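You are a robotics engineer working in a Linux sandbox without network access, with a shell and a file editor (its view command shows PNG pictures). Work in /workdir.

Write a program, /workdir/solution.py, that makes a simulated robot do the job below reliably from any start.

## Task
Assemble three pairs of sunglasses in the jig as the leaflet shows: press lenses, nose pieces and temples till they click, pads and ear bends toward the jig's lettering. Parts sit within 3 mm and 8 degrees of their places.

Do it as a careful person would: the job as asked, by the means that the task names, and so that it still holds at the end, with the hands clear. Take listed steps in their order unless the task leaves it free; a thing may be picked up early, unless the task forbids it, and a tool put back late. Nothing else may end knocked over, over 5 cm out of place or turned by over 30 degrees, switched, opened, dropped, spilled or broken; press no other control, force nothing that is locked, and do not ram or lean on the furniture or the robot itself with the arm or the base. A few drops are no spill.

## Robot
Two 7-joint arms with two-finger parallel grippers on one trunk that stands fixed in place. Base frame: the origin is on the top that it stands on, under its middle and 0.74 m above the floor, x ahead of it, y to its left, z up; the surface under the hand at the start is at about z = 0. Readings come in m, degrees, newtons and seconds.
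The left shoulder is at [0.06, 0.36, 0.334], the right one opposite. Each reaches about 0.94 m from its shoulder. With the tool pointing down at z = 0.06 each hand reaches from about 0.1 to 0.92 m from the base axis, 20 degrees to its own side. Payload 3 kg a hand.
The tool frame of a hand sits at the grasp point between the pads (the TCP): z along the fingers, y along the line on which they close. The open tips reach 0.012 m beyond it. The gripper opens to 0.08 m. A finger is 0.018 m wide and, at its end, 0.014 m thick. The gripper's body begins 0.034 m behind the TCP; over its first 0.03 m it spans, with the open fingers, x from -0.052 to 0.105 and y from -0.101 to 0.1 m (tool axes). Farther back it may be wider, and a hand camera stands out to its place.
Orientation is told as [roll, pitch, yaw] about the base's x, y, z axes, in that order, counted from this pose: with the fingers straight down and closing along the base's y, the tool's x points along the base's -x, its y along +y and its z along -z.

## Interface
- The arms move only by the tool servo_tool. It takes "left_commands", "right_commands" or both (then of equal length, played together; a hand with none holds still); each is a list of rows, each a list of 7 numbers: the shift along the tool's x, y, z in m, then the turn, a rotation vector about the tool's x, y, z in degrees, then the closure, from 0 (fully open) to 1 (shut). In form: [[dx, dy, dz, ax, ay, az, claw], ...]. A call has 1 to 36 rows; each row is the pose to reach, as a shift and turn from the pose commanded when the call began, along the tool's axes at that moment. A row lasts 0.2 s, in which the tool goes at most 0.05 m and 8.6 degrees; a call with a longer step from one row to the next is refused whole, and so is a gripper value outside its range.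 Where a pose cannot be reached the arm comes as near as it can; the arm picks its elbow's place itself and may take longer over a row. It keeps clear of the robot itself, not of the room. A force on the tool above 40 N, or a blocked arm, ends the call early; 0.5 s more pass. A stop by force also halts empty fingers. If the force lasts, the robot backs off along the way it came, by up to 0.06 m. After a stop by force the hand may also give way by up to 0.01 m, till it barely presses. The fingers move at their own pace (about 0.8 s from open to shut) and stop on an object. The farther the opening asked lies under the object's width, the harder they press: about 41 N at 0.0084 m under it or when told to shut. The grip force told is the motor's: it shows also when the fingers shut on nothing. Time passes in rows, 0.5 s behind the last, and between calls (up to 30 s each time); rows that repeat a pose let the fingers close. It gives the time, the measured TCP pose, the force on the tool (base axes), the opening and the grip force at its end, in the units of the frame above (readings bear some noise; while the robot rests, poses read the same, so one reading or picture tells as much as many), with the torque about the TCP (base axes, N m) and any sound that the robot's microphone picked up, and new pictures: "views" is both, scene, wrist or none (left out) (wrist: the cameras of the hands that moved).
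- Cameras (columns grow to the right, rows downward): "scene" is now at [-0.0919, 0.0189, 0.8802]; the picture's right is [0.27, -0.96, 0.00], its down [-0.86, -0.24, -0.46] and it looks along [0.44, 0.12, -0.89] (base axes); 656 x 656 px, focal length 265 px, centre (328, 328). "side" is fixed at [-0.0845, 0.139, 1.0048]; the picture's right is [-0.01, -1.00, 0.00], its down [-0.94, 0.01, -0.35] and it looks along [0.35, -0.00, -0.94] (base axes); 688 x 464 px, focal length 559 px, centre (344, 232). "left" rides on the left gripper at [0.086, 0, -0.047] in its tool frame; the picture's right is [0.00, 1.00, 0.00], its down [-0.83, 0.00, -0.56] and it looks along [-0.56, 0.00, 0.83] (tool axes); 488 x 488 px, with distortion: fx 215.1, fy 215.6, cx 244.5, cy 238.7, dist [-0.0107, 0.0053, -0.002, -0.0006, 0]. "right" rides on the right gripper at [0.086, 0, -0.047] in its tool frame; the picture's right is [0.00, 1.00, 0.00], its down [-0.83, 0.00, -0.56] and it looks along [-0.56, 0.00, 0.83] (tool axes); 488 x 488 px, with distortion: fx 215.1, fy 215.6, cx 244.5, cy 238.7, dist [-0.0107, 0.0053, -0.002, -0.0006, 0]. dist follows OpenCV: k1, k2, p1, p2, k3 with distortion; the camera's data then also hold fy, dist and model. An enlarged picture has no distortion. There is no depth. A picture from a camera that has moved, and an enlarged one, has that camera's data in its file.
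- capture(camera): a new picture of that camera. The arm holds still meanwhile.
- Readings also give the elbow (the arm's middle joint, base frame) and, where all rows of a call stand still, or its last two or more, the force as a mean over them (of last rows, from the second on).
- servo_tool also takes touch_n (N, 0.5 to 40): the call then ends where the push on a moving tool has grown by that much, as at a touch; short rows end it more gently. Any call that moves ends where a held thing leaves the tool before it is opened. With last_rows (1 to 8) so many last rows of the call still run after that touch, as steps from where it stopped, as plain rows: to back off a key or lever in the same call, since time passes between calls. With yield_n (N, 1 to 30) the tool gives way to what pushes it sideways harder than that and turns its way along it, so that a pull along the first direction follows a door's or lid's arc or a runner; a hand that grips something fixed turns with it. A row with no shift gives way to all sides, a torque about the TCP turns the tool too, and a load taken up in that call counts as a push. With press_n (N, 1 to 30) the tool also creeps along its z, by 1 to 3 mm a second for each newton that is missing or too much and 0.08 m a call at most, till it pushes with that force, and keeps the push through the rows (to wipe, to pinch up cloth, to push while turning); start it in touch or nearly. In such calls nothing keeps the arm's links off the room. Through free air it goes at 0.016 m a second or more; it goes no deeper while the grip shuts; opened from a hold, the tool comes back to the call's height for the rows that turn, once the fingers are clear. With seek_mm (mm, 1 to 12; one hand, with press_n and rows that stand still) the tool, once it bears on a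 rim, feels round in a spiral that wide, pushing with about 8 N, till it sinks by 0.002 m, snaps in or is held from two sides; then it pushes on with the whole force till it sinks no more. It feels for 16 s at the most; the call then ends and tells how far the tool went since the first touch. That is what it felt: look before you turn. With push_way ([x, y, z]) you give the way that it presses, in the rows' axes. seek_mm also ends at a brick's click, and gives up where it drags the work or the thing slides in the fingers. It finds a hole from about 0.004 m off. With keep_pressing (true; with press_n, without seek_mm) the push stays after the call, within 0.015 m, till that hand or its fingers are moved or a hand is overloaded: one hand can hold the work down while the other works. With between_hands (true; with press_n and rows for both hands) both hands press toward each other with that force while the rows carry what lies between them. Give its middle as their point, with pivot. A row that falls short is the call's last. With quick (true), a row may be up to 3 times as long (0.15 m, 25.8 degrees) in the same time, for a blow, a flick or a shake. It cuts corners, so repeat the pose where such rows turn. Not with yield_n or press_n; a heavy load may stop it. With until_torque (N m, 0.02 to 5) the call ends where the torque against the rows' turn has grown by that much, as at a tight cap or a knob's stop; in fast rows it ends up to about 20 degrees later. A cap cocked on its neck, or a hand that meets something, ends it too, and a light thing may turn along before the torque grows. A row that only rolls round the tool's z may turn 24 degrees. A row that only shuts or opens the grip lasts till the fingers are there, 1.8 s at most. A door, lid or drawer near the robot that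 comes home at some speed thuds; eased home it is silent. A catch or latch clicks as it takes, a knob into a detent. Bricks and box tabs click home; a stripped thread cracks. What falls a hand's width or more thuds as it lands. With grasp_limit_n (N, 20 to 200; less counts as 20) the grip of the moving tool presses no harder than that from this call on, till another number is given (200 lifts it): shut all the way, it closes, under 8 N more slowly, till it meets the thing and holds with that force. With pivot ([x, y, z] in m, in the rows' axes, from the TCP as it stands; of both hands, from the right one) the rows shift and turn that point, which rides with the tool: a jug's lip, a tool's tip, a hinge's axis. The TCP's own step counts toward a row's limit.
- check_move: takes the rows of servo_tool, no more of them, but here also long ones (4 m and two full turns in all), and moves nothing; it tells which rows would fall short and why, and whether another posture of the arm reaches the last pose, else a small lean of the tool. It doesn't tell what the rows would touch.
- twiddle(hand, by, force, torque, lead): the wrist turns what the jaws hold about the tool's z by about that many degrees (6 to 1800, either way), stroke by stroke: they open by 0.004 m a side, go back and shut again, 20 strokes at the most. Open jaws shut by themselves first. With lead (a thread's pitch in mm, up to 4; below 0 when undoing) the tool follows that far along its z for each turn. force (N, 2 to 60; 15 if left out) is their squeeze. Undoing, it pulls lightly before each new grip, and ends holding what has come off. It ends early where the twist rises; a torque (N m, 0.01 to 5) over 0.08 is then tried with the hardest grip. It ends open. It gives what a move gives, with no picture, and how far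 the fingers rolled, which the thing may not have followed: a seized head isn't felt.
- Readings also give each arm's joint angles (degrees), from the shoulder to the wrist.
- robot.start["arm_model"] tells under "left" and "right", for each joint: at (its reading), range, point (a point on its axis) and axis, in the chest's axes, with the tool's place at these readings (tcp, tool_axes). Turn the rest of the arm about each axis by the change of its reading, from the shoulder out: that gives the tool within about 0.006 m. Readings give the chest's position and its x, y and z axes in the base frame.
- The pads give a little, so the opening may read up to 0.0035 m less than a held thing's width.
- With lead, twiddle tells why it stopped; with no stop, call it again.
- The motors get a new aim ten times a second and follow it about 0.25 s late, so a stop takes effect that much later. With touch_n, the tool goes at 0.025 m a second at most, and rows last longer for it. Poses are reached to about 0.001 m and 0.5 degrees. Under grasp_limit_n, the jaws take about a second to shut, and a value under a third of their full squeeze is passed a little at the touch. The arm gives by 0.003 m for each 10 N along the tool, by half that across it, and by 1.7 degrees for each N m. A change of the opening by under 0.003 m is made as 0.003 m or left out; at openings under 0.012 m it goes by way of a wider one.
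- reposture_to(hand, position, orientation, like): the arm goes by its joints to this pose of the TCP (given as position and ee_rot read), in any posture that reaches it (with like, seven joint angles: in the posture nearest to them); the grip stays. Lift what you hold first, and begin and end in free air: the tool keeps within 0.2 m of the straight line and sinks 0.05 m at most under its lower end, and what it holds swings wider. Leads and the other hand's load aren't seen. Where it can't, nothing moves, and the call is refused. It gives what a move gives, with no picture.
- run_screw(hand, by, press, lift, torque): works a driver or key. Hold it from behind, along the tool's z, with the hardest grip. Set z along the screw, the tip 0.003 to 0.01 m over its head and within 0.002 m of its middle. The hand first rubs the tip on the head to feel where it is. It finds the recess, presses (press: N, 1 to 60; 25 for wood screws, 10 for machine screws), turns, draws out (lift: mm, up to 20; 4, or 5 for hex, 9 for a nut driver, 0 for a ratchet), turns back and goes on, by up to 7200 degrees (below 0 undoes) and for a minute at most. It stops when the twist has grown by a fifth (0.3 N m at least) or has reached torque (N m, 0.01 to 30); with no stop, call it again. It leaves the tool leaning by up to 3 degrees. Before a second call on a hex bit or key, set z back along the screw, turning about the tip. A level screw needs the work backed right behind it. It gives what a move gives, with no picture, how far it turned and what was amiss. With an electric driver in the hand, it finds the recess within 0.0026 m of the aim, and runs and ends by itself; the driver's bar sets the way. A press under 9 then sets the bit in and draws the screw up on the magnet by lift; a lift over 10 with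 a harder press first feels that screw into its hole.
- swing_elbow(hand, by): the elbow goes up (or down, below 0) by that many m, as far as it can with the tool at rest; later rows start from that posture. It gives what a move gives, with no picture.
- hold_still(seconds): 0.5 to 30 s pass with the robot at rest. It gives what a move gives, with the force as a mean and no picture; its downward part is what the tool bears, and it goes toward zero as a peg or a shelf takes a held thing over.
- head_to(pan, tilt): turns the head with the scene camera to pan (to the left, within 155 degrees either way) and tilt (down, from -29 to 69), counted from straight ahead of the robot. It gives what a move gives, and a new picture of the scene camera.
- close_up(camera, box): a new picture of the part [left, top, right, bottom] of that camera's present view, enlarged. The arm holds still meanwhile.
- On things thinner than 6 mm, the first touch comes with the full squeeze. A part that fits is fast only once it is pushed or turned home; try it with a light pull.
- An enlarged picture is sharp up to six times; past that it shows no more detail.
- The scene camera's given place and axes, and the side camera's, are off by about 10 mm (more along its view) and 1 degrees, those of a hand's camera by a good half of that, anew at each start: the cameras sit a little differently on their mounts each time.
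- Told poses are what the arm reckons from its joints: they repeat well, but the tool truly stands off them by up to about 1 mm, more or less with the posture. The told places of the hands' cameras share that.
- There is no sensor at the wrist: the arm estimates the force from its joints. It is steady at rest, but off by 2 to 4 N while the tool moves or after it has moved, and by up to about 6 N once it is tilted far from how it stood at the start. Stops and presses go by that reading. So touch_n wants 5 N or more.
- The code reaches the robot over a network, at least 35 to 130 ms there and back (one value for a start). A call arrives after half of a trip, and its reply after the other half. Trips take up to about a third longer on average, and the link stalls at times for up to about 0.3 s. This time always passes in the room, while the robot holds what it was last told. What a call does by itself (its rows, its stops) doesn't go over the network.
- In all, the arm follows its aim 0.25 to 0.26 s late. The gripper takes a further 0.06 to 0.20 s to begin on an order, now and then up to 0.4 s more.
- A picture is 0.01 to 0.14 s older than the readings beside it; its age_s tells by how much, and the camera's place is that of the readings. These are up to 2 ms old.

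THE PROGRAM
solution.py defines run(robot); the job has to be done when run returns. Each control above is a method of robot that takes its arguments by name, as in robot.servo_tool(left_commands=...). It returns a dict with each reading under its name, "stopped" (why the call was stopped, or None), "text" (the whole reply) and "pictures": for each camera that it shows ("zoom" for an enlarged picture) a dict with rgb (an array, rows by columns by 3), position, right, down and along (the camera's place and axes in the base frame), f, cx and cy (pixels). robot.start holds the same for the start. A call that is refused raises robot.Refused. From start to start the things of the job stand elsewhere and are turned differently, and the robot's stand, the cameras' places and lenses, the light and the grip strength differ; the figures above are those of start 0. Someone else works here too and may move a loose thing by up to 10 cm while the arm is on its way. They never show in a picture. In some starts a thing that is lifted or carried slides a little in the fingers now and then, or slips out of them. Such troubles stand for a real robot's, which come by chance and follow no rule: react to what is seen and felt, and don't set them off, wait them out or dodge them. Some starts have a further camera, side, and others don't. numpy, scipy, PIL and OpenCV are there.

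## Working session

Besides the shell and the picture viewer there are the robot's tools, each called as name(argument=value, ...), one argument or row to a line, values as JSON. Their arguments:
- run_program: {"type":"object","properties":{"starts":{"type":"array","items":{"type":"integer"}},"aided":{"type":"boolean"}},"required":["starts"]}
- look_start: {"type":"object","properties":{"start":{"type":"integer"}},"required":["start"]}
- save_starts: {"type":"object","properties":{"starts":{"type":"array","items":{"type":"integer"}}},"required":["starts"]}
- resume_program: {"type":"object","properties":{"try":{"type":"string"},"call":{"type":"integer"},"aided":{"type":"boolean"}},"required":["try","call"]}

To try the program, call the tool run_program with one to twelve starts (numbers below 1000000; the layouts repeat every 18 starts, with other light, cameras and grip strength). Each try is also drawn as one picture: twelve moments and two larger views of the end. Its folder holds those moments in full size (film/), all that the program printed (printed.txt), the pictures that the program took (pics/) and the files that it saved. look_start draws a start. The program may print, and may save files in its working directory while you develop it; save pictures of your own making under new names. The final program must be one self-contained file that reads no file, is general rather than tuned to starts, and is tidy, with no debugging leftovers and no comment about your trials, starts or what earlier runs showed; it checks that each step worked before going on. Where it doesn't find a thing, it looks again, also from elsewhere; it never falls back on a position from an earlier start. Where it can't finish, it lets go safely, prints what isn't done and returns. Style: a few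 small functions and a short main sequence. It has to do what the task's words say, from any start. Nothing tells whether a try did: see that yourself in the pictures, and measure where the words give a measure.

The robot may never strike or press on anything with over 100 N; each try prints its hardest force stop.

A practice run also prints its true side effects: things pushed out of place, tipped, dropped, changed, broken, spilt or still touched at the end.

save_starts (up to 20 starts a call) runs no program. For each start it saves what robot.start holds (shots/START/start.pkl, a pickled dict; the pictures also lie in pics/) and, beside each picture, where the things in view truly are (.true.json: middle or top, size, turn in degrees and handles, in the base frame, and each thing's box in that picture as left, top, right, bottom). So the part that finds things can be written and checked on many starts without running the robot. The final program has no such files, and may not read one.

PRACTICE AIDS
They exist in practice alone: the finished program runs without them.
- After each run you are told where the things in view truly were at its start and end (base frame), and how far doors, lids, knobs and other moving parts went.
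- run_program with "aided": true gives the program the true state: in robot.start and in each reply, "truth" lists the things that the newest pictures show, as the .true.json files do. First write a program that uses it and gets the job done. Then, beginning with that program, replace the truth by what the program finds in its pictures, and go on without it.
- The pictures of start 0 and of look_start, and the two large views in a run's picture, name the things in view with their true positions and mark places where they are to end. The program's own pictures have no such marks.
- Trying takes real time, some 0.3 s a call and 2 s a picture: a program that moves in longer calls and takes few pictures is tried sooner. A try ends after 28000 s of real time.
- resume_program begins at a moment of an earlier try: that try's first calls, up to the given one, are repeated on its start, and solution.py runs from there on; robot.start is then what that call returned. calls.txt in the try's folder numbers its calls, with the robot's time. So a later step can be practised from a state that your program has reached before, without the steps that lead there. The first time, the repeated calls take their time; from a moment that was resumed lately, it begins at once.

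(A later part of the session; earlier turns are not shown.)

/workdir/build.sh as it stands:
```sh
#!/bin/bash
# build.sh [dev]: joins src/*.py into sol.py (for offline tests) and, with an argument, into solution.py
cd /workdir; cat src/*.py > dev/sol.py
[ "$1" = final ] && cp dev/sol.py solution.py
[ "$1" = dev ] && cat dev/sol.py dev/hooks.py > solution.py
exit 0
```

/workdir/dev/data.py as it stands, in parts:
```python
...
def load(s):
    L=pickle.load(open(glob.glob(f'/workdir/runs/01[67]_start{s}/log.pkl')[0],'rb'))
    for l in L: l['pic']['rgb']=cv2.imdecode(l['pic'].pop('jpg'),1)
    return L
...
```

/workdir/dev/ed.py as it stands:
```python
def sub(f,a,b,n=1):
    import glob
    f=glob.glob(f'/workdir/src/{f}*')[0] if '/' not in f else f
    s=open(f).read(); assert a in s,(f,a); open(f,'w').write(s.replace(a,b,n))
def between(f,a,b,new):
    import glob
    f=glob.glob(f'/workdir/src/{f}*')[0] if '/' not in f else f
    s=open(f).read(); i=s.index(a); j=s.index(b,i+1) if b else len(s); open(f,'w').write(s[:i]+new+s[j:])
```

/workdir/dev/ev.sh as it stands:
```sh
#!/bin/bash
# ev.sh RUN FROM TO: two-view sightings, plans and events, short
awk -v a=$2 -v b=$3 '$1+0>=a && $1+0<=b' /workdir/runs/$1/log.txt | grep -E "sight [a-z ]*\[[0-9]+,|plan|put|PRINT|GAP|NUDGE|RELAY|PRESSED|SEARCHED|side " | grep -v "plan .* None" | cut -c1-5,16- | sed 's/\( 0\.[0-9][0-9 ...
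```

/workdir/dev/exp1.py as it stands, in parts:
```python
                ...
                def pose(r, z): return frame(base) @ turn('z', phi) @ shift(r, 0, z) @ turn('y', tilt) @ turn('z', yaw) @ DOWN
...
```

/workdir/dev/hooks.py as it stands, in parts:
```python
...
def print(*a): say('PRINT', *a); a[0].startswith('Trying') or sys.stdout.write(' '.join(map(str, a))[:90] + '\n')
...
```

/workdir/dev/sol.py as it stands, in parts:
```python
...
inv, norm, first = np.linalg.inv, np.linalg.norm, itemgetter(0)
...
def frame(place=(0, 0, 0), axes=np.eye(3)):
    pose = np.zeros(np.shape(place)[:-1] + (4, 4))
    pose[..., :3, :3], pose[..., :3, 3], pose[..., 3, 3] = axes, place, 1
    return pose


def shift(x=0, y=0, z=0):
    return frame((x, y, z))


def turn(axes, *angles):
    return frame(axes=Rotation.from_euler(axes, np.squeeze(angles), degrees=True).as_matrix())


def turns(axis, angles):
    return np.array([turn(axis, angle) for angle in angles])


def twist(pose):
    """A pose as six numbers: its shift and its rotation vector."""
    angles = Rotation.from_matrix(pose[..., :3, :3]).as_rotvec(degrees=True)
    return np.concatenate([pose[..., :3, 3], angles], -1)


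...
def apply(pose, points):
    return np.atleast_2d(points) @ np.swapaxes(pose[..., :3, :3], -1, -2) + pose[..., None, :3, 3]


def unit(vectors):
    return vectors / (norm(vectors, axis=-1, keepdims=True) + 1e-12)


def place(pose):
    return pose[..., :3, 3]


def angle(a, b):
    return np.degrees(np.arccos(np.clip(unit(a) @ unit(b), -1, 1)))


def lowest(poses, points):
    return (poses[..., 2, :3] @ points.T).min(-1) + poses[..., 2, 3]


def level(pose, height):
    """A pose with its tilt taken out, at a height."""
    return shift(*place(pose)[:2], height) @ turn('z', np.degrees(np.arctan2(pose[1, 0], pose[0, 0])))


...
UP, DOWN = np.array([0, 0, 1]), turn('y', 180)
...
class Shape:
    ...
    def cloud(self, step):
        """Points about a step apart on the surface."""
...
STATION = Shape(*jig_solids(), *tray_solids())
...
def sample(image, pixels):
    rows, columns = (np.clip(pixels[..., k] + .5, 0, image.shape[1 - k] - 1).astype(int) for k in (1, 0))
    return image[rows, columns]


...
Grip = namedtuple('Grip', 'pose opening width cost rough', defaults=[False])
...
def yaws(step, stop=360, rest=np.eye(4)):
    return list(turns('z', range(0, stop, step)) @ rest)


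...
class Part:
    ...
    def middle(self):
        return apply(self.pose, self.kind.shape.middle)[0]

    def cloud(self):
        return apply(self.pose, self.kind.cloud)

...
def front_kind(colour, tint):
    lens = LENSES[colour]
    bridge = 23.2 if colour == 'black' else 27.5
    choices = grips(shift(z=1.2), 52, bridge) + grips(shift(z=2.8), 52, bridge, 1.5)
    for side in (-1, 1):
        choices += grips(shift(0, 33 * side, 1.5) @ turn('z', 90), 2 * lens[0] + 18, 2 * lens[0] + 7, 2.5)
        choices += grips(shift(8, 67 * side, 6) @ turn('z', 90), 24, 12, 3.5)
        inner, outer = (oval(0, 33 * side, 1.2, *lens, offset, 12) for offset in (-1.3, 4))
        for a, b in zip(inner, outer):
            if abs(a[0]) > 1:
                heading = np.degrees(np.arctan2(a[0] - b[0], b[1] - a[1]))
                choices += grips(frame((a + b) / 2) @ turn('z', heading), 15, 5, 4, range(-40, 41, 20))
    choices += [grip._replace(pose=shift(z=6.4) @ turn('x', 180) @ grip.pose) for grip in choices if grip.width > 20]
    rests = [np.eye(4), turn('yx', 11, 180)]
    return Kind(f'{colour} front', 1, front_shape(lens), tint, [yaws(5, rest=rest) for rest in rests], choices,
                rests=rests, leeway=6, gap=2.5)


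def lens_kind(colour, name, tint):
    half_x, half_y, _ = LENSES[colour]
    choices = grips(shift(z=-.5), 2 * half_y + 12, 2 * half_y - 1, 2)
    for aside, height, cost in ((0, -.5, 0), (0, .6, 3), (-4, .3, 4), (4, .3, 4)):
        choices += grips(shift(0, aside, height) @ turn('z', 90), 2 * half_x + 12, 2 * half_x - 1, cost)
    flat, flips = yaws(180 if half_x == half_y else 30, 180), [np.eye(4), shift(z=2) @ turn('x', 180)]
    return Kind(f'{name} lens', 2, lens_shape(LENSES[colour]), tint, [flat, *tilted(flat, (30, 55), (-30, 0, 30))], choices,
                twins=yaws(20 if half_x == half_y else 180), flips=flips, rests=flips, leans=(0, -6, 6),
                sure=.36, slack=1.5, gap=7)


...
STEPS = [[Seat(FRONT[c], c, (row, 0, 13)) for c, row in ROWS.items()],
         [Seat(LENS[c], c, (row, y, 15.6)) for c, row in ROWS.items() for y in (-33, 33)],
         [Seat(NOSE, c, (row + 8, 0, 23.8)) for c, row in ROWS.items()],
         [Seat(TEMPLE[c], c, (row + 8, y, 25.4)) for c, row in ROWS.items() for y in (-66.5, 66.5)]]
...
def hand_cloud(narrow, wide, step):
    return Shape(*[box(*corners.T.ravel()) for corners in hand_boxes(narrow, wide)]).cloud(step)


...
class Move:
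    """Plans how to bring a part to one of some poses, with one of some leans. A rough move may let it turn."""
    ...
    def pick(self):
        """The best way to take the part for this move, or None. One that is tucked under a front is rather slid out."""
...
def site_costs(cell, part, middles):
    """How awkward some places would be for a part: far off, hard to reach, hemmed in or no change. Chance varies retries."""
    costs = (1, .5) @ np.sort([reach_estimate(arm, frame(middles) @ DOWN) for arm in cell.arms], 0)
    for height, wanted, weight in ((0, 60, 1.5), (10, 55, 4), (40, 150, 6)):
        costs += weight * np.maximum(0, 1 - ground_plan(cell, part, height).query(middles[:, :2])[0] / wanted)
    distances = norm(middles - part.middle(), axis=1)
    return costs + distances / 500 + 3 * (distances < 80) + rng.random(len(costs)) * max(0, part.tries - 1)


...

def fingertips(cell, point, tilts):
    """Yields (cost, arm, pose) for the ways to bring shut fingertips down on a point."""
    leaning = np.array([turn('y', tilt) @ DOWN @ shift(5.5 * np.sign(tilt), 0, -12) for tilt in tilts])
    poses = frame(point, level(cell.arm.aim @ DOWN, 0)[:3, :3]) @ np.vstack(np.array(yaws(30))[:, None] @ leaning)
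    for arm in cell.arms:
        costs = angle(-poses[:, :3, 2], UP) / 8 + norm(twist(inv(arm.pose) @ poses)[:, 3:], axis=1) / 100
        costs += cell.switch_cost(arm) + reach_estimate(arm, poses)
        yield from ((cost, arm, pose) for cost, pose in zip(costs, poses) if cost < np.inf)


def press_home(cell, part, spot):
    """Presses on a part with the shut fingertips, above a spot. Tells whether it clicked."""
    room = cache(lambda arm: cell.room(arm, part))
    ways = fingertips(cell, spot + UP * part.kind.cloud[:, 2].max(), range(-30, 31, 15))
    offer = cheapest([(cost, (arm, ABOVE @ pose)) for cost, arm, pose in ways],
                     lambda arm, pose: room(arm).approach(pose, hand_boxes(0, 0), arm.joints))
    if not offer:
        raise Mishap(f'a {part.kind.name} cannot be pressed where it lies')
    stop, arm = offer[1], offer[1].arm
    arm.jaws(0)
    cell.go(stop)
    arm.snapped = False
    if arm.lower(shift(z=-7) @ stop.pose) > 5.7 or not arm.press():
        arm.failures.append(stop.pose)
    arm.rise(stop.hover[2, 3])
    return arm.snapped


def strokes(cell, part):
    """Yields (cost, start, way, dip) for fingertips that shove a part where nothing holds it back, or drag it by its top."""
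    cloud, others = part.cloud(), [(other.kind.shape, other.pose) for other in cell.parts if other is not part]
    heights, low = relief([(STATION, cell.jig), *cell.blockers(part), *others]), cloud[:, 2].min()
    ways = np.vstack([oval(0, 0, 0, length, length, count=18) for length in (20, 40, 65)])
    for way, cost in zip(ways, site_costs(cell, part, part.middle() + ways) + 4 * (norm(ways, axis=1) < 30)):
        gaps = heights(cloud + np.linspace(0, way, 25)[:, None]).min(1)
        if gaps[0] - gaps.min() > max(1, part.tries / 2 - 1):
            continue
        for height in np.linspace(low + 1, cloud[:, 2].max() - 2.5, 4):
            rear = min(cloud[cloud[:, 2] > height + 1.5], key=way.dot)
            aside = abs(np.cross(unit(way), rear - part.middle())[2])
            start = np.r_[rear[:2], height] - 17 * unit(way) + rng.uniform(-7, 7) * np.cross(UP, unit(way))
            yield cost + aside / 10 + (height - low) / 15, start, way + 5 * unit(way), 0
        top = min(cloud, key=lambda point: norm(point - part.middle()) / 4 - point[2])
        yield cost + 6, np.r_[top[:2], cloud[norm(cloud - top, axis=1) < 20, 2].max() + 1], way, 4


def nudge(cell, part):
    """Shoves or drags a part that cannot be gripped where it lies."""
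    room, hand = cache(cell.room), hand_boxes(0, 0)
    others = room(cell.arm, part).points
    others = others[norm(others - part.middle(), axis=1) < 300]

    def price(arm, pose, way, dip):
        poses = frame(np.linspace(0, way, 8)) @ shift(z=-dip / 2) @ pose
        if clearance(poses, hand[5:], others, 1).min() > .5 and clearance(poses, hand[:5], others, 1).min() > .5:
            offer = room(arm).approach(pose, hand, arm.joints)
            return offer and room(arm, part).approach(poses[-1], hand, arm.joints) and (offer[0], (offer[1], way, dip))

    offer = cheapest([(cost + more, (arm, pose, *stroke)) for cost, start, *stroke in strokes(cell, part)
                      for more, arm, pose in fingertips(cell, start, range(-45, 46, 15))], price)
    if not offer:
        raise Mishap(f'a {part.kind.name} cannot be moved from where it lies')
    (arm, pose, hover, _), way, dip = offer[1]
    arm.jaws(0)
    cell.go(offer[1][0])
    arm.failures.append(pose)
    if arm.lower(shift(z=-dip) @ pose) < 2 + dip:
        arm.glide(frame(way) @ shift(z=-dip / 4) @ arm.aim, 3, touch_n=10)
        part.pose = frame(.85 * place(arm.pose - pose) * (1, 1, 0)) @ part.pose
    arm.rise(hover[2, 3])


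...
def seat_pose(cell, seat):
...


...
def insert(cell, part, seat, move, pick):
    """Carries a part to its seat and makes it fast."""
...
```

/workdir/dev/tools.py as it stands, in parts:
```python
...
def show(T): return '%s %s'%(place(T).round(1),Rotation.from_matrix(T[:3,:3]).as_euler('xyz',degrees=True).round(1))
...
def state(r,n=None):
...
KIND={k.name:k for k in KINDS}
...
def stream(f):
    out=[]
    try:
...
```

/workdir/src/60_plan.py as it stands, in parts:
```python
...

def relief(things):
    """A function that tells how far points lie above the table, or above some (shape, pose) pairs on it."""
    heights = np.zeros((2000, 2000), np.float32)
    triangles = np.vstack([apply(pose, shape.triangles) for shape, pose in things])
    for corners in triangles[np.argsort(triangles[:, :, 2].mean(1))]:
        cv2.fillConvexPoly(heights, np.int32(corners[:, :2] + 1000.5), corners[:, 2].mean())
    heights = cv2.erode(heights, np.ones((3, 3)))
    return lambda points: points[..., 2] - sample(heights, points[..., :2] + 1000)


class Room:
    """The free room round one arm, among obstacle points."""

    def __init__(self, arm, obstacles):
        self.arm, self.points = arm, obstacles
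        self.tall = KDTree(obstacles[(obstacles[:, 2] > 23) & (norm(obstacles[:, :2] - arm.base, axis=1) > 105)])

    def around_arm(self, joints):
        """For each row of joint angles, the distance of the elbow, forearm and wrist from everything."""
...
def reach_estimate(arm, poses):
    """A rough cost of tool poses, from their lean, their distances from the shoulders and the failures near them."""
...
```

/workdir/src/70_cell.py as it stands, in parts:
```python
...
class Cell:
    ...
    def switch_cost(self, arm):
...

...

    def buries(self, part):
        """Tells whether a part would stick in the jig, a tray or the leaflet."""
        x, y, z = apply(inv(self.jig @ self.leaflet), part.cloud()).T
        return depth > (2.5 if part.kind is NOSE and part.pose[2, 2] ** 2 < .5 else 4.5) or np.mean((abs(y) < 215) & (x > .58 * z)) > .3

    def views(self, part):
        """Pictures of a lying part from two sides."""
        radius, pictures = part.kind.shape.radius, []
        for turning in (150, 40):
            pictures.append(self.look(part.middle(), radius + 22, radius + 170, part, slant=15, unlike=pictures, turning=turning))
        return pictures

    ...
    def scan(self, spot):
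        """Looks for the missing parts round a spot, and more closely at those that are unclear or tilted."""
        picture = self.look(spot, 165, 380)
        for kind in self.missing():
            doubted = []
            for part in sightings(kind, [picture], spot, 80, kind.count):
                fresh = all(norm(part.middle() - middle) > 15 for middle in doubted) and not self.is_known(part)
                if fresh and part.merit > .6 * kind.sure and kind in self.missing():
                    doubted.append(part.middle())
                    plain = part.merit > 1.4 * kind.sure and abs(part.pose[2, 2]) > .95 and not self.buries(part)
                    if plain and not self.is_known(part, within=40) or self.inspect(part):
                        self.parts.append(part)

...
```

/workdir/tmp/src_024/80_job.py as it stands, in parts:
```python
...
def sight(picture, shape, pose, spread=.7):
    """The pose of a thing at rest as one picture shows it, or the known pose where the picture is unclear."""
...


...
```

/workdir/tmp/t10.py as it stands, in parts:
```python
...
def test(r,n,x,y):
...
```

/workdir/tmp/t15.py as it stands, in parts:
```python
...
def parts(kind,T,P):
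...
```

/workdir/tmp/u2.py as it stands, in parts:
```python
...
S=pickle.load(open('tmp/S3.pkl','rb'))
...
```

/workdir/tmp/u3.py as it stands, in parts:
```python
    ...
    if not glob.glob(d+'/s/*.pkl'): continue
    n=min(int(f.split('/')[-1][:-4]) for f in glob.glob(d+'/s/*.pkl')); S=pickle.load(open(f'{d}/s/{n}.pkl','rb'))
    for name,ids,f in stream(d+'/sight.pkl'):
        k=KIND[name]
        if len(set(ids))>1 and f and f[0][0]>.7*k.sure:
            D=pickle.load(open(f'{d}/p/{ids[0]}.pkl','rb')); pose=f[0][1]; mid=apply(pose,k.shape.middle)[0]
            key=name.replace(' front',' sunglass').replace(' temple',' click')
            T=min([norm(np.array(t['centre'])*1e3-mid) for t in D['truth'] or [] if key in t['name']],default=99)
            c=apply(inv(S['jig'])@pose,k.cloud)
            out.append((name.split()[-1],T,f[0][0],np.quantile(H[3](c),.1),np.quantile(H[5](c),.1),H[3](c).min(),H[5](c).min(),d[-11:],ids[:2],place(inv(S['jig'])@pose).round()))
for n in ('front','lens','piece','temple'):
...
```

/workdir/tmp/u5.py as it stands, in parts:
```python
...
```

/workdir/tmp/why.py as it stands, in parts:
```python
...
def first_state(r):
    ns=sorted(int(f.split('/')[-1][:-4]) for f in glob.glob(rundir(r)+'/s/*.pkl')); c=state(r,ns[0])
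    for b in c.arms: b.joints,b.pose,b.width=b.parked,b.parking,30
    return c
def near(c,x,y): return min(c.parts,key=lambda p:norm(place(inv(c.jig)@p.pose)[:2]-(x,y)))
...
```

```bash
cd /workdir && sed -i 's/np.quantile(H\[3\](c),.1),np.quantile(H\[5\]/np.quantile(H[1](c),.1),np.quantile(H[5]/' tmp/u3.py && python tmp/u3.py | grep -E "^(front|lens|piece|temple)" | cut -c1-90; python - <<'E'
import sys; sys.path.insert(0,'dev')
from ed import *
between('60','def relief(','class Room','''def relief(things, shave=2):
    """A function that tells how far points lie above the table, or above (shape, pose) pairs shaved at their sides."""
    heights = np.zeros((2000, 2000), np.float32)
    triangles = np.vstack([apply(pose, shape.triangles) for shape, pose in things])
    for corners in triangles[np.argsort(triangles[:, :, 2].mean(1))]:
        cv2.fillConvexPoly(heights, np.int32(corners[:, :2] + 1000.5), corners[:, 2].mean())
    heights = cv2.erode(heights, np.ones((2 * shave + 1, 2 * shave + 1)))
    return lambda points: points[..., 2] - sample(heights, points[..., :2] + 1000)


''')
between('70','    def buries(','    def views','''    def buries(self, part):
        """Tells whether a part would stick in the jig, a tray or the leaflet."""
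        x, y, z = apply(inv(self.jig @ self.leaflet), part.cloud()).T
        depth = -np.quantile(relief([(STATION, self.jig)], 0)(part.cloud()), .1)
        return depth > 4.5 or np.mean((abs(y) < 215) & (x > .58 * z)) > .3

''')
sub('80','''    """How awkward some places would be for a part: far off, hard to reach, hemmed in or no change. Chance varies retries."""
    costs = (1, .5) @ np.sort([reach_estimate(arm, frame(middles) @ DOWN) for arm in cell.arms], 0)
''','''    """How awkward some places would be for a part. Chance varies the retries.

    It is bad to be hard to reach, beyond the leaflet's foot, hemmed in, far off, or where it is now."""
    costs = (1, .5) @ np.sort([reach_estimate(arm, frame(middles) @ DOWN) for arm in cell.arms], 0)
    costs += np.maximum(0, apply(inv(cell.jig @ cell.leaflet), middles)[:, 0] + 20) / 30
''')
between('80','def fingertips(','def press_home','''def fingertips(cell, point, tilts, sideways=(0,)):
    """Yields (cost, arm, pose) for the ways to bring the lowest corner of the shut fingertips down on a point."""
    leaning = np.array([turn('xy', side, tilt) @ DOWN @ shift(5.5 * np.sign(tilt), 14.5 * np.sign(side), -12)
                        for side, tilt in product(sideways, tilts)])
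    poses = frame(point, level(cell.arm.aim @ DOWN, 0)[:3, :3]) @ np.vstack(np.array(yaws(30))[:, None] @ leaning)
    for arm in cell.arms:
        costs = angle(-poses[:, :3, 2], UP) / 8 + norm(twist(inv(arm.pose) @ poses)[:, 3:], axis=1) / 100
        costs += cell.switch_cost(arm) + reach_estimate(arm, poses)
        yield from ((cost, arm, pose) for cost, pose in zip(costs, poses) if cost < np.inf)


''')
sub('80',"fingertips(cell, start, range(-45, 46, 15))","fingertips(cell, start, range(-45, 46, 15), (-25, 0, 25))")
E
./build.sh; cat > tmp/u6.py <<'E'
import sys; sys.path.insert(0,'/workdir/tmp')
from t10 import *
for side,tilt in product((-25,0,25),(-30,0,30)):
    T=turn('xy', side, tilt) @ DOWN @ shift(5.5 * np.sign(tilt), 14.5 * np.sign(side), -12)
    print(side,tilt,'%.1f'%lowest(T,hand_cloud(0,0,2)),end='; ')
c=state('038_start59',294); t=time.time(); c.buries(c.parts[0]); print(time.time()-t)
test('038_start59',294,285,293); test('038_start59',321,314,265); test('038_start59',371,322,231)
test('036_start42',644,-19,3); test('036_start37',661,57,215); test('036_start40',725,40,-83); test('036_start46',1794,-35,6)
E
python tmp/u6.py
```

```text
front 525 q3 [-2.82 -2.73 -2.56 -2.52 -2.33 -2.31 -2.31 -2.28] q5 [-2.54 -2.25 -2.18 -2.14
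lens 528 q3 [-3.75 -3.67 -3.6  -3.51 -3.02 -2.76 -2.6  -2.56] q5 [-3.75 -3.67 -3.6  -3.51 
piece 428 q3 [-3.92 -3.6  -3.39 -3.16 -3.1  -2.78 -2.47 -2.25] q5 [-3.92 -3.6  -3.39 -3.16
temple 61 q3 [-3.11 -2.7  -2.66 -2.39 -2.2  -1.55 -1.24 -1.16] q5 [-2.55 -2.51 -2.39 -2.25
-25 -30 -13.0; -25 0 0.0; -25 30 -7.8; 0 -30 -7.0; 0 0 -0.0; 0 30 0.0; 25 -30 -12.8; 25 0 0.0; 25 30 -7.8; 0.012875556945800781
038_start59 red front [285.7 293.9  12.3] [179.8 -12.1  65.8] tucks False tries 0
 pick None 1.1275484561920166
 nudge 17.1 left [247.6 348.5  27.3] [ -0.   -0.  -29.9] (array([ 22.5 , -38.97,   0.  ]), 0) 3.728724718093872
038_start59 red front [314.8 269.2  12.1] [179.9 -12.5  65.9] tucks False tries 1
 pick None 1.119457483291626
 nudge 21.3 left [244.4 325.8  13.2] [ 0.  -0.  45.1] (array([ 19.15, -16.07,   0.  ]), 0) 7.454512119293213
038_start59 red front [337.3 237.1  13.6] [179.1  -3.1  54.3] tucks False tries 3
 pick None 1.1347520351409912
 nudge 35.4 left [282.1 307.9  22.3] [  0.  -30.  -44.9] (array([  4.34, -24.62,   0.  ]), 0) 42.87439560890198
036_start42 nose piece [-19.8   3.6  16.8] [ -4.3 -14.4  30.4] tucks False tries 3
 pick None 18.008476734161377
 nudge 13.3 right [-2.9 16.5 32.4] [-0.   0.  -0.1] (array([-19.15, -16.07,   0.  ]), 0) 0.48581838607788086
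036_start37 black temple [ 56.8 216.   10.1] [  90.2    1.4 -143.5] tucks False tries 2
 pick None 1.6199431419372559
 nudge 16.7 left [ 20.5 270.7  25. ] [ 0. -0. 15.] (array([ 11.29, -64.01,   0.  ]), 4) 4.7913124561309814
036_start40 green lens [ 40.8 -83.4  10.9] [ 0.6 -9.3  7.5] tucks False tries 0
 pick ('right', np.float64(4.649643143163955), '[ 40.  -83.6  24.3] [  0.  -12.    9.9]') 4.252066612243652
 nudge 13.3 right [ 59.1 -81.   29. ] [ 0.  -0.  29.6] (array([ -6.95, -39.39,   0.  ]), 4) 6.21192479133606
036_start46 nose piece [-35.8   6.3  13.5] [  89.6   18.4 -106.8] tucks True tries 0
 pick None 0.6132924556732178
 nudge 12.7 right [-39.2  36.7  37.1] [  0.   -0.  164.8] (array([-12.16, -68.94,   0.  ]), 0) 0.6875994205474854
```

```bash
cd /workdir && python - <<'E'
import sys; sys.path.insert(0,'dev')
from ed import *
between('80','def fingertips(','def press_home','''def fingertips(cell, point, tilts):
    """Yields (cost, arm, pose) for the ways to bring shut fingertips down on a point."""
    leaning = np.array([turn('y', tilt) @ DOWN @ shift(5.5 * np.sign(tilt), 0, -12) for tilt in tilts])
    poses = frame(point, level(cell.arm.aim @ DOWN, 0)[:3, :3]) @ np.vstack(np.array(yaws(30))[:, None] @ leaning)
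    for arm in cell.arms:
        costs = angle(-poses[:, :3, 2], UP) / 8 + norm(twist(inv(arm.pose) @ poses)[:, 3:], axis=1) / 100
        costs += cell.switch_cost(arm) + reach_estimate(arm, poses)
        yield from ((cost, arm, pose) for cost, pose in zip(costs, poses) if cost < np.inf)


''')
sub('80',"fingertips(cell, start, range(-45, 46, 15), (-25, 0, 25))","fingertips(cell, start, range(-45, 46, 15))")
sub('80','''        top = min(cloud, key=lambda point: norm(point - part.middle()) / 4 - point[2])
        yield cost + 6, np.r_[top[:2], cloud[norm(cloud - top, axis=1) < 20, 2].max() + 1], way, 4
''','''        for lead in (0, part.kind.shape.radius):
            top = cloud[np.argmin(norm(cloud - part.middle() - lead * unit(way), axis=1) / 4 - cloud[:, 2])]
            yield cost + 6 + lead / 50, np.r_[top[:2], cloud[norm(cloud - top, axis=1) < 20, 2].max() + 1], way, 4
''')
sub('40',"    choices += [grip._replace(pose=shift(z=6.4) @ turn('x', 180) @ grip.pose) for grip in choices if grip.width > 20]\n",
"    choices += [Grip(shift(z=6.4) @ turn('x', 180) @ pose, opening, width, cost + 4 * (width < 20), width < 20)\n                for pose, opening, width, cost, _ in choices]\n")
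E
./build.sh; cat > tmp/u6.py <<'E'
import sys; sys.path.insert(0,'/workdir/tmp')
from t10 import *
test('038_start59',294,285,293); test('038_start59',321,314,265); test('038_start59',371,322,231)
c=state('038_start59',294); p=near(c,285,293)
for b in c.arms: b.width=30
t=time.time(); k=Move(c,p,seat_pose(c,STEPS[0][1])[None],turns('x',[0])).pick(); print(k and (k.grip[1:],show(inv(c.jig)@k.stop.pose@DOWN)),time.time()-t)
E
python tmp/u6.py; python tmp/u5.py | sed -n '6,7p;10,11p'; cat tmp/t8.py
```

```text
038_start59 red front [285.7 293.9  12.3] [179.8 -12.1  65.8] tucks False tries 0
 pick ('right', 7.5, '[226.8 326.4  25. ] [ 12.1  -0.2 -24.3]') 1.9982881546020508
 nudge 17.1 left [247.6 348.5  27.3] [ -0.   -0.  -29.9] (array([ 22.5 , -38.97,   0.  ]), 0) 2.7502074241638184
038_start59 red front [314.8 269.2  12.1] [179.9 -12.5  65.9] tucks False tries 1
 pick None 2.4701967239379883
 nudge 17.5 left [255.3 311.3  28.7] [ 0.  -0.  45.1] (array([-49.79,  41.78,   0.  ]), 4) 1.8802087306976318
038_start59 red front [337.3 237.1  13.6] [179.1  -3.1  54.3] tucks False tries 3
 pick None 2.576491117477417
 nudge 26.5 left [282.5 285.4  27.7] [  0.  -30.  -44.9] (array([-49.79,  41.78,   0.  ]), 4) 5.72696328163147
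((24, 12, 7.5, True), '[226.8 326.4  25. ] [ 12.1  -0.2 -24.3]') 9.57974362373352
5 [315. -81.] [((-200, 220), 3.5), ((-200, 180), 3.8), ((150, 460), 4.1), ((70, 460), 4.2), ((110, 460), 4.4), ((190, 460), 4.6), ((-240, 220), 4.7), ((40, 460), 4.9)]
6 [315. 169.] [((-200, -20), 3.6), ((70, -380), 3.8), ((120, -380), 3.8), ((40, -380), 3.8), ((-200, -60), 4.1), ((-200, -100), 4.2), ((-10, -380), 4.3), ((-200, -300), 4.3)]
9 [313. -81.] [((-200, 220), 3.4), ((-200, 180), 3.7), ((-200, 140), 3.8), ((70, 460), 3.9), ((120, 460), 4.2), ((-200, 100), 4.2), ((160, 460), 4.2), ((-240, 220), 4.5)]
10 [315. 270.] [((-200, -140), 3.6), ((-160, -380), 3.8), ((-200, -180), 3.9), ((-120, -380), 4.0), ((-200, -380), 4.1), ((-240, 460), 4.2), ((-240, -140), 4.8), ((-240, -380), 5.4)]
import sys; sys.path.insert(0,'/workdir/dev'); sys.path.insert(0,'/workdir/tmp')
from dry import *
Rg=np.random.default_rng(int(sys.argv[1]))
for trial in range(int(sys.argv[2])):
    L=Rg.choice([0,3,6,9,10,13,15,16]); c=first_state(R[L]); which=int(sys.argv[3])
    step=(3,1,0)[which]; seats=STEPS[step]; k=Rg.integers(len(seats)); target=seats[k]
    for s in [s for st in STEPS[:step] for s in st]+seats[:k]:
        if loose(c,s.kind): p=loose(c,s.kind)[0]; p.pose,p.seat=seat_pose(c,s),s
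    if not loose(c,target.kind): continue
    p=loose(c,target.kind)[0]
    for o in loose(c,target.kind)[1:]: c.parts.remove(o)
    rest=p.kind.rests[Rg.integers(2) if which==0 else 1]
    for _ in range(300):
        pose=c.jig@shift(Rg.uniform(-200,100),Rg.uniform(-330,300))@turn('z',Rg.uniform(0,360))@rest@shift(*-p.kind.shape.middle)
        g=c.heights(apply(pose,p.kind.cloud)); pose=shift(z=-g.min())@pose; g=g-g.min()
        others=np.vstack([o.cloud() for o in c.parts if o is not p]+[apply(c.jig,HOLDERS.cloud(4))])
        if KDTree(others[:,:2]).query(apply(pose,p.kind.cloud)[:,:2])[0].min()>3 and np.median(g)<(8,8,14)[which] and min(norm(place(pose)[:2]-a.base) for a in c.arms)>170: break
    p.pose=pose; c.missing=lambda:[]
    print(L,p.kind.name,target.place,show(inv(c.jig)@pose),'\n     ',dry(c,[[target]]),flush=True)
```

```bash
cd /workdir && for r in 72 74 75 76 78 79 80 81 82 84 87; do echo "== $r: $(grep -E 'PRINT Trying' runs/038_start$r/log.txt | sed 's/ *\([0-9]*\) .*again: /\1 /' | tr '\n' ';')"; done; bash dev/ev.sh 038_start79 130 900 | cut -c1-110 | head -120
```

```text
== 72: 140 a cream front is no longer where it was.;545 a nose piece did not click.;
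== 74: 602 a nose piece does not lie on its seat.;
== 75: 
== 76: 214 the fingers missed a nose piece.;315 a blue lens slipped out of the fingers.;354 a blue lens slipped out of the fingers.;472 a green lens slipped out of the fingers.;613 a nose piece does not lie on its seat.;
== 78: 507 a nose piece has turned in the fingers.;
== 79: 177 a black front slipped out of the fingers.;370 a green lens slipped out of the fingers.;517 a green lens does not go down.;561 a green lens does not go down.;675 a green lens is no longer where it was.;740 the fingers missed a green lens.;749 a green lens is no longer where it was.;
== 80: 626 a nose piece is no longer where it was.;
== 81: 470 the left arm found no way.;484 the left arm found no way.;544 a green lens is no longer where it was.;
== 82: 339 the right arm found no way.;
== 84: 
== 87: 206 a nose piece has turned in the fingers.;
 134 sight red front [44, 45] 0.48 [-17 209 18][-0 0 -108 ]  tilt 0
 134 plan red front right cost 0 open 52 pick [-17 209 31][0 -0 72 ]
 142  goal [-0 0 13][0 0 -0]
 149 GAP red front -0.3
 160 sight red front [49, 50] 0.43 [0 -0 13][0 0 -0]  tilt 0
 168 sight black front [51, 52] 0.38 [-172 257 -0][0 0 160]  tilt 0
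 168 plan black front right cost 4 open 15 pick [-180 199 13][0 0 175]
 176  goal [72 -0 13][-0 0 -0]
 177 a black front slipped out of the fingers.
 180 SEARCHED missing []
 185 sight black front [55, 56] 0.43 [-47 194 17][-0 -0 91]  tilt 0
 185 plan black front right cost 0 open 52 pick [-47 194 31][-0 -0 91]
 194  goal [72 -0 13][0 0 -0]
 200 GAP black front -0.4
 209 sight black front [60, 61] 0.44 [72 0 13][-0 -0 -0]  tilt 0
 216 sight blue lens [62, 63] 0.66 [0 -160 24][0 -0 0]  tilt 0
 216 plan blue lens left cost 0 open 46 pick [0 -160 35][0 0 -89]
 225  goal [-72 -33 15][0 0 -0]
 231 GAP blue lens 3.7
 245 PRESSED blue lens True
 251 sight blue lens [67, 68] 0.64 [5 -242 23][-0 -0 5]  tilt 0
 251 plan blue lens left cost 0 open 46 pick [5 -241 35][0 -0 -84]
 260  goal [-72 33 15][0 0 -0]
 267 GAP blue lens 4.2
 280 PRESSED blue lens True
 289 sight brown lens [72, 73] 0.51 [72 -160 24 ][-0 -0 1]  tilt 0
 289 plan brown lens right cost 0 open 57 pick [72 -160 35][-0 0 91]
 298  goal [-0 -33 15][0 0 -0]
 304 GAP brown lens 4.6
 318 PRESSED brown lens True
 325 sight brown lens [77, 78] 0.70 [72 -232 24][0 -0 -1]  tilt 0
 325 plan brown lens left cost 0 open 57 pick [72 -232 35][0 0 -31]
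 333  goal [-0 33 15][0 0 -0]
 340 GAP brown lens 4.3
 355 PRESSED brown lens True
 360 sight green lens [82, 83] 0.59 [-68 -226 23][0 1 -0]  tilt 0
 360 plan green lens left cost 0 open 50 pick [-67 -226 35][-1 0 -90]
 369  goal [72 -33 15][0 0 -0]
 370 a green lens slipped out of the fingers.
 382 sight green lens [88, 89] 0.53 [-71 -161 23][0 -0 0]  tilt 0
 387 sight green lens [90, 91, 90, 91] 0.32 [37 -48 14][-0 -20 -0]  tilt 21
 392 sight green lens [92, 93] 0.55 [-71 -160 24][-1 0 179 ]  tilt 0
 483 SEARCHED missing ['green lens']
 489 sight green lens [123, 124] 0.56 [-71 -160 24][0 -0 -0 ]  tilt 0
 489 plan green lens left cost 0 open 50 pick [-71 -161 35][0 0 -90 ]
 498  goal [72 -33 15][0 0 -0]
 504 GAP green lens 8.4
 510 GAP green lens 8.7
 516 GAP green lens 8.6
 517 a green lens does not go down.
 518  goal [-165 20 1][0 0 0]
 524 GAP green lens -0.4
 532 sight green lens [134, 135] 0.64 [-164 20 1][-0 1 -0]  tilt 0
 532 plan green lens left cost 0 open 50 pick [-164 19 14][-1 9 -90]
 541  goal [72 -33 15][0 0 -0]
 548 GAP green lens 8.3
 554 GAP green lens 7.1
 560 GAP green lens 7.7
 561 a green lens does not go down.
 562  goal [-165 20 1][0 0 180]
 569 GAP green lens -0.1
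 577 sight green lens [145, 146] 0.64 [-164 25 1][-0 1 -0]  tilt 0
 577 plan green lens left cost 0 open 50 pick [-164 26 13][-1 -0 -90]
 586  goal [72 33 15][0 0 -0]
 592 GAP green lens 4.4
 607 PRESSED green lens True
 632 sight green lens [158, 159, 158, 159] 0.43 [37 -53 15][-2 -21 6]  tilt 21
 632 SEARCHED missing []
 639 sight green lens [160, 161, 160, 161] 0.38 [37 -53 15][-2 -18 6]  tilt 21
 639 ASIDE NUDGE
 650 sight green lens [162, 163, 162, 163] 0.38 [37 -11 14][-0 -19 -2 ]  tilt 20
 650 ASIDE NUDGE
 664 sight green lens [164, 165, 164, 165] 0.29 [38 -53 15 ][5 -18 -0]  tilt 22
 664 ASIDE NUDGE
 675 sight green lens [166, 167, 166, 167] 0.05 [39 -87 13][-1 -0 -1]  tilt 8
 675 a green lens is no longer where it was.
 685 sight green lens [169, 170, 169, 170] 0.55 [39 -77 11][-0 -7 0]  tilt 8
 685 SEARCHED missing []
 690 sight green lens [171, 172, 171, 172] 0.44 [39 -77 11][-0 -7 -0]  tilt 8
 690 ASIDE NUDGE
 719 sight green lens [179, 180, 179, 180] 0.46 [38 -82 11][1 -10 0]  tilt 7
 719 ASIDE NUDGE
 730 sight green lens [181, 182, 181, 182] 0.60 [38 -85 11][-0 -6 -5]  tilt 7
 730 plan green lens left cost 4 open 57 rough pick [34 -85 21][0 12 -179]
 740 the fingers missed a green lens.
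 749 sight green lens [184, 185, 184, 185] 0.23 [39 -85 13][15 -7 -12]  tilt 7
 749 a green lens is no longer where it was.
 757 sight green lens [187, 188, 187, 188] 0.59 [38 -84 11][-0 -6 -4]  tilt 7
 757 SEARCHED missing []
 764 sight green lens [189, 190, 189, 190] 0.53 [38 -85 11][-1 -7 -5 ]  tilt 7
 764 plan green lens left cost 4 open 57 rough pick [38 -85 23][0 -12 -179]
 774  goal [-165 -60 1][-0 0 -0]
 779 GAP green lens 2.2
 792 sight green lens [193, 194] 0.43 [-163 -59 2][-0 -0 3]  tilt 0
 792 plan green lens right cost 0 open 50 pick [-163 -59 13][-0 0 93]
 818 ASIDE side same
 818  goal [72 -33 15][0 0 -0]
 826 GAP green lens 4.7
 843 PRESSED green lens True
 850 sight N [205, 206] 0.42 [-115 -366 4][0 0 -160]  tilt 0
 850 plan N left cost 0 open 30 pick [-105 -364 15][-0 19 36]
 858  goal [-64 -0 23][-0 0 -0]
 865 GAP N 1.5
 879 sight N [210, 211] 0.26 [-64 -1 25][0 0 -3]  tilt 0
 889 PRESSED N True
 899 sight N [212, 213] 0.51 [152 -314 5][-0 -0 21]  tilt 0
 899 plan N right cost 0 open 30 pick [144 -319 14][-0 -1 3]
```

```bash
cd /workdir && cat > tmp/u7.py <<'E'
import sys; sys.path.insert(0,'/workdir/tmp')
from why import *
out=[]
for d in sorted(glob.glob('/workdir/runs/03[4-8]_*')):
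    if not glob.glob(d+'/s/*.pkl'): continue
    n=min(int(f.split('/')[-1][:-4]) for f in glob.glob(d+'/s/*.pkl')); S=pickle.load(open(f'{d}/s/{n}.pkl','rb'))
    for name,ids,f in stream(d+'/sight.pkl'):
        k=KIND[name]
        if len(set(ids))>1 and f and .14<f[0][0]<.38 and sys.argv[1] in name:
            D=pickle.load(open(f'{d}/p/{ids[0]}.pkl','rb')); pose=f[0][1]; mid=apply(pose,k.shape.middle)[0]
            key=name.replace(' front',' sunglass').replace(' temple',' click')
            T=min([norm(np.array(t['centre'])*1e3-mid) for t in D['truth'] or [] if key in t['name']],default=99)
            out.append((f[0][0],T,name,d[-11:],ids,place(inv(S['jig'])@pose).round()))
print('true',np.sort([o[0] for o in out if o[1]<7]).round(2))
for o in sorted(out,key=first,reverse=True):
    if o[1]>=7: print('%.2f d%.0f'%o[:2],*o[2:])
E
python tmp/u7.py lens; python tmp/u7.py front
```

```text
true [0.16 0.22 0.23 0.29 0.31 0.32 0.33 0.35 0.35 0.36 0.36 0.36 0.37 0.37 0.37 0.38 0.38 0.38 0.38]
true [0.24 0.25 0.25 0.26 0.27 0.28 0.28 0.28 0.29 0.3  0.3  0.3  0.3  0.3  0.3  0.3  0.31 0.32 0.32 0.32 0.33 0.33 0.33 0.33 0.33 0.33 0.33 0.33 0.33 0.33 0.34 0.34 0.34
 0.34 0.34 0.34 0.34 0.34 0.34 0.35 0.35 0.35 0.35 0.35 0.35 0.35 0.35 0.35 0.35 0.35 0.35 0.35 0.35 0.35 0.35 0.35 0.35 0.36 0.36 0.36 0.36 0.36 0.36 0.36 0.36 0.36
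 0.36 0.36 0.36 0.36 0.37 0.37 0.37 0.37 0.37 0.37 0.37 0.37 0.37 0.37 0.37 0.37 0.37 0.37 0.37 0.37 0.37 0.37 0.37 0.37 0.37 0.37 0.37 0.38 0.38 0.38 0.38 0.38 0.38
 0.38 0.38 0.38 0.38 0.38 0.38 0.38]
0.17 d65 cream front 036_start40 [39, 40] [ 14. -55.  13.]
0.16 d65 red front 036_start51 [39, 40] [ 38. 130.  18.]
0.14 d65 black front 038_start87 [35, 36] [-34.  -7.  21.]
```

```bash
cd /workdir && cat > tmp/u8.py <<'E'
import sys; sys.path.insert(0,'/workdir/tmp')
from why import *
out=[]
for d in sorted(glob.glob('/workdir/runs/03[4-8]_*')):
    if not glob.glob(d+'/s/*.pkl'): continue
    n=min(int(f.split('/')[-1][:-4]) for f in glob.glob(d+'/s/*.pkl')); S=pickle.load(open(f'{d}/s/{n}.pkl','rb'))
    for name,ids,f in stream(d+'/sight.pkl'):
        k=KIND[name]
        if len(set(ids))==1 and f and f[0][0]>.15 and 'nose' not in name:
            D=pickle.load(open(f'{d}/p/{ids[0]}.pkl','rb')); pose=f[0][1]; mid=apply(pose,k.shape.middle)[0]
            key=name.replace(' front',' sunglass').replace(' temple',' click')
            T=min([norm(np.array(t['centre'])*1e3-mid) for t in D['truth'] or [] if key in t['name']],default=99)
            out.append((f[0][0],T,name,d[-11:],ids,place(inv(S['jig'])@pose).round()))
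for n in ('lens','front','temple'):
    print(n,'true quantiles',np.quantile([o[0] for o in out if o[1]<15 and n in o[2]],[0,.02,.1,.5]).round(2))
    for o in sorted([o for o in out if o[1]>=15 and n in o[2]],key=first,reverse=True)[:9]: print('   %.2f d%.0f'%o[:2],*o[2:])
E
python tmp/u8.py; awk '$1+0>=455 && $1+0<=490' runs/038_start81/log.txt | grep -v "pic \|fit " | cut -c1-190
```

```text
lens true quantiles [0.2  0.33 0.53 0.82]
   0.51 d30 green lens 037_start40 [371] [ 66. -38. -12.]
   0.51 d19 green lens 037_start59 [139] [ -64. -256.   34.]
   0.46 d19 green lens 038_start76 [116] [ 75. -31.  35.]
   0.42 d17 green lens 036_start40 [263] [ 49. -39.  -3.]
   0.35 d176 brown lens 037_start65 [23] [ -76. -331.   14.]
   0.34 d22 green lens 037_start40 [480] [ 56. -24.  -1.]
   0.32 d16 green lens 037_start40 [396] [ 57. -32.   3.]
   0.29 d119 brown lens 036_start45 [23] [   9. -332.   15.]
   0.23 d81 brown lens 038_start78 [21] [ 116. -298.    9.]
front true quantiles [0.27 0.3  0.35 0.44]
   0.17 d65 black front 038_start87 [34] [-33.  -6.  16.]
   0.17 d66 cream front 036_start40 [38] [ 13. -55.  22.]
   0.17 d64 red front 036_start51 [38] [ 39. 131.  14.]
   0.16 d65 black front 038_start74 [52] [136. 427.   1.]
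   0.16 d70 cream front 037_start73 [39] [-139.  284.   18.]
   0.16 d63 cream front 037_start40 [35] [ 16. -55.   9.]
   0.16 d67 red front 038_start78 [44] [ 90. 110.  27.]
   0.16 d65 cream front 038_start82 [38] [-69. 105.   7.]
   0.16 d65 cream front 038_start76 [36] [ 15. -54.   9.]
temple true quantiles [0.28 0.28 0.28 0.33]
   0.51 d188 cream temple 036_start39 [89] [ 65. 148.  31.]
   0.40 d310 cream temple 037_start37 [84] [ -8. 114.   2.]
   0.37 d434 cream temple 037_start59 [270] [ 168. -214.   -9.]
   0.36 d304 cream temple 036_start37 [86] [-43. 139.  42.]
   0.35 d60 black temple 036_start39 [142] [113.  95. -21.]
   0.32 d445 cream temple 037_start59 [318] [176. -64.  10.]
   0.28 d241 cream temple 037_start59 [210] [174. -69.   8.]
   0.28 d376 cream temple 037_start59 [362] [ 173. -127.   -3.]
   0.27 d85 cream temple 037_start59 [201] [ 51. 245. -27.]
 455   875  161    . repos l  [ 355.2 -309.8   82.8] [  29   -9 -140] F [0 0 0] w0.0 q[ 63  45   2 103 -14   2 -61]  
 456   877  161    . repos l  [ 370.3 -265.6   86.2] [-13 -12 -42] F [ 1 -2  0] w0.0 q[ 61  40   3 104  17  22   5]  
 457   880  161    . repos l  [ 317.2 -261.6  122.3] [ 0 34 45] F [2 0 0] w0.0 q[ 60  35   2 104  50  42  69]  
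 458   882  161    . repos l  [ 347.1 -258.1   82.5] [-21  -2 -29] F [0 0 1] w0.0 q[ 60  39   5 105  30  26   7]  
 459   884  161    . repos l  [ 350.6 -279.1   66.7] [  11  -20 -110] F [0 0 0] w0.0 q[ 58  43   8 106   9  10 -53]  
 460   886  161    . repos l  [ 315.  -309.5   65.1] [ 32  11 175] F [1 0 0] w0.0 q[  58   46    9  107  -18   -6 -108]  
 461   886  161    REFUSED reposture_to it found no way there; nothing moved {'position': array([ 0.2, -0.3,  0.1]), 'like': array([  57.9,   50.1,   12.1,  108.9,  -28. ,  -22.6, -177.6])}
 462   893  161    . servo l  [ 253.1 -327.    70.7] [ 10  43 107] F [ 0  0 -1] w0.0  left hand out of reach, approached as far as the arm can: row 27 (row 27: the arm would meet the robot's
 463   895  161    . repos l  [ 353.6 -304.    78.5] [  30   -4 -151] F [1 0 0] w0.0 q[ 62  44   3 105  -9   0 -77]  
 464   898  161    . repos l  [ 369.6 -263.1   84. ] [-12 -14 -48] F [0 0 0] w0.0 q[ 62  40   2 104  21  21  -4]  
 465   900  161    . repos l  [ 316.9 -261.6  122.7] [ 0 34 45] F [3 0 0] w0.0 q[ 62  35   1 104  51  42  68]  
 466   903  161    . repos l  [ 347.4 -257.9   82.2] [-21  -2 -29] F [2 0 0] w0.0 q[ 60  39   4 105  31  26   7]  
 467   905  161    . repos l  [ 350.8 -278.5   66.7] [  10  -20 -109] F [ 0  0 -1] w0.0 q[ 58  43   8 106   9  10 -53]  
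 468   907  161    . repos l  [ 314.7 -309.9   65.3] [ 32  11 175] F [0 0 0] w0.0 q[  58   46    9  107  -12   -6 -112]  
 469   907  161    REFUSED reposture_to it found no way there; nothing moved {'position': array([ 0.2, -0.3,  0.1]), 'like': array([  57.9,   50.1,   12.1,  108.9,  -28. ,  -22.6, -177.6])}
 470   913  161    . servo l  [ 252.8 -327.7   70.8] [ 10  43 107] F [ 1 -1  0] w0.0  left hand out of reach, approached as far as the arm can: row 27 (row 27: the arm would meet the robot's
 470   913  161 PRINT Trying again: the left arm found no way.
 471   915  161    . servo l  [ 253.6 -327.5   90.8] [ 10  43 107] F [ 0  0 -1] w0.0   
 471   915  161 WORK green lens black (72, 33, 15.6)
 472   917  161    . repos l  [ 245.8 -260.3  147.6] [ 0 17 90] F [ 2 -1  1] w0.0 q[  50   28   23  118  -12   20 -191]  
 474   920  162    . repos l  [ 292.5 -324.8  126.1] [   0  -15 -180] F [2 0 1] w0.0 q[  65   48    4   76   12   62 -118]  
 475   920  165   sight green lens [100, 101] 0.61 0.60 0.60 0.60 0.60 0.60 0.19 0.18 0.18 0.17 0.17 0.17 0.17 0.17 0.14 0.13 0.12 0.10 0.10 0.09 0.06 0.04 [ -72.9 -249.7   20.8][36.6 -1.5 -
 475   920  165  plan green lens None
 475   920  165  ASIDE green lens
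 475   920  166  plan green lens left cost 9.4 open 47 rough pick [ -72.4 -242.6   35. ][ 0.  24.  80.1]
 476   926  166    . repos l  [ 308.  -312.3   66.1] [  7   2 134] F [ 1 -1  1] w0.0 q[  52   50   20   89  -15   39 -150]  
 477   926  166    REFUSED reposture_to it found no way there; nothing moved {'position': array([ 0.2, -0.3,  0.1]), 'like': array([  40.6,   50.4,   33.7,  102.9,  -38.7,   15.9, -184.7])}
 478   932  166    . servo l  [ 249.5 -322.2   70.1] [ 2 22 86] F [ 1 -1 -1] w0.0  left hand out of reach, approached as far as the arm can: row 28 (row 28: the arm would meet the robot's bo
 479   934  166    . repos l  [ 246.3 -260.6  147.6] [ 0 17 90] F [ 1 -1  0] w0.0 q[  48   28   24  118  -13   20 -190]  
 480   934  166    REFUSED reposture_to it found no way there; nothing moved {'position': array([ 0.2, -0.3,  0.1]), 'like': array([  40.6,   50.4,   33.7,  102.9,  -38.7,   15.9, -184.7])}
 481   940  166    . servo l  [ 240.4 -312.9   86.5] [ 0 22 81] F [1 0 0] w0.0  left hand out of reach, approached as far as the arm can: row 26 (row 26: the arm would meet the robot's body;
 482   941  166    . repos l  [ 246.5 -260.1  147.9] [ 0 17 90] F [ 0 -1  0] w0.0 q[  48   28   24  118  -13   21 -190]  
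 483   941  166    REFUSED reposture_to it found no way there; nothing moved {'position': array([ 0.2, -0.3,  0.1]), 'like': array([  40.6,   50.4,   33.7,  102.9,  -38.7,   15.9, -184.7])}
 484   947  166    . servo l  [ 240.4 -313.4   86.2] [ 0 22 81] F [1 0 0] w0.0  left hand out of reach, approached as far as the arm can: row 26 (row 26: the arm would meet the robot's body;
 484   947  166 PRINT Trying again: the left arm found no way.
 485   948  166    . servo l  [ 240.6 -313.2  105.9] [ 0 22 81] F [1 0 0] w0.0   
 485   948  166 WORK green lens black (72, 33, 15.6)
 486   950  166    . repos l  [ 245.2 -260.4  147.4] [ 0 17 90] F [1 0 0] w0.0 q[  51   28   22  118  -12   20 -191]  
 488   953  167    . repos l  [ 292.4 -325.3  126.4] [  0 -15 180] F [ 3 -1 -1] w0.0 q[  65   49    4   75   12   63 -118]  
 489   953  170   sight green lens [102, 103] 0.60 0.60 0.60 0.60 0.60 0.59 0.20 0.19 0.19 0.17 0.17 0.17 0.17 0.14 0.13 0.13 0.11 0.10 0.10 0.09 0.08 0.06 [ -72.7 -249.7   21.1][36.8 -1.5 -
 489   953  170  plan green lens None
 489   953  170  ASIDE green lens
 489   953  172  plan green lens left cost 9.5 open 47 rough pick [ -72.  -241.2   35.1][  0.  -24.  -99.9]
 490   960  172    . repos l  [ 289.2 -324.7   81.8] [   3  -12 -138] F [ 0 -1  0] w0.0 q[ 58  47  14  90   0  37 -71]  
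```

```bash
cd /workdir && python - <<'E'
import sys; sys.path.insert(0,'dev')
from ed import *
sub('40',"sure=.36, slack=1.5","sure=.3, slack=1.5")
sub('70',"part.merit > 1.4 * kind.sure","part.merit > 1.6 * kind.sure")
E
./build.sh dev && timeout 550 python tmp/dry.py 5 9 13 2>&1 | tail; timeout 300 python tmp/t8.py 1 5 2
```

```text
5 030_start41 21s | green_lens Lr9.3 aside:green lens->[150  59] | nose_piece Rr4.0 aside:nose piece->[150  60] 
9 030_start45 19s | cream_front L0.0 aside:nose piece->[150  20] | green_lens Lr4.4 aside:green lens->[ 150 -133] 
13 025_start31 348s | cream_front R0.0 aside:red front->[160  80] | cream_front R0.2 aside:nose piece->[200 -80] | nose_piece (70s) [a nose piece cannot be moved from where it lie] | nose_piece (70s) [a nose piece cannot be moved from where it lie] | nose_piece (70s) [a nose piece cannot be moved from where it lie] | nose_piece (71s) [a nose piece cannot be moved from where it lie] | nose_piece NUDGE (41s) | nose_piece Rr4.1 aside:nose piece->[200 -39] | nose_piece Rr3.9 aside:nose piece->[200  80] 
9 red front (0, 0, 13) [26.6  8.  24.9] [180.  -11.  118.7] 
      10s | red_front L0.2 RELAY (10s) 
9 black front (72, 0, 13) [ -81.  -327.5   17.9] [180.  -11.   94.5] 
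      10s | black_front R3.5 RELAY (10s) 
10 red front (0, 0, 13) [-166.8 -203.1   17.9] [180.  -11.  102.2] 
      10s | red_front L2.5 RELAY (10s) 
3 cream front (-72, 0, 13) [-135.  -246.4   11.3] [ 180.   -11.  -177.8] 
      11s | cream_front R0.0 aside:red front->[160 -60] | cream_front R0.0 RELAY (10s) 
6 black front (72, 0, 13) [-196.1  -18.8   11. ] [180.  -11.  -10.2] 
      13s | black_front Lr7.8 RELAY (13s) 
```

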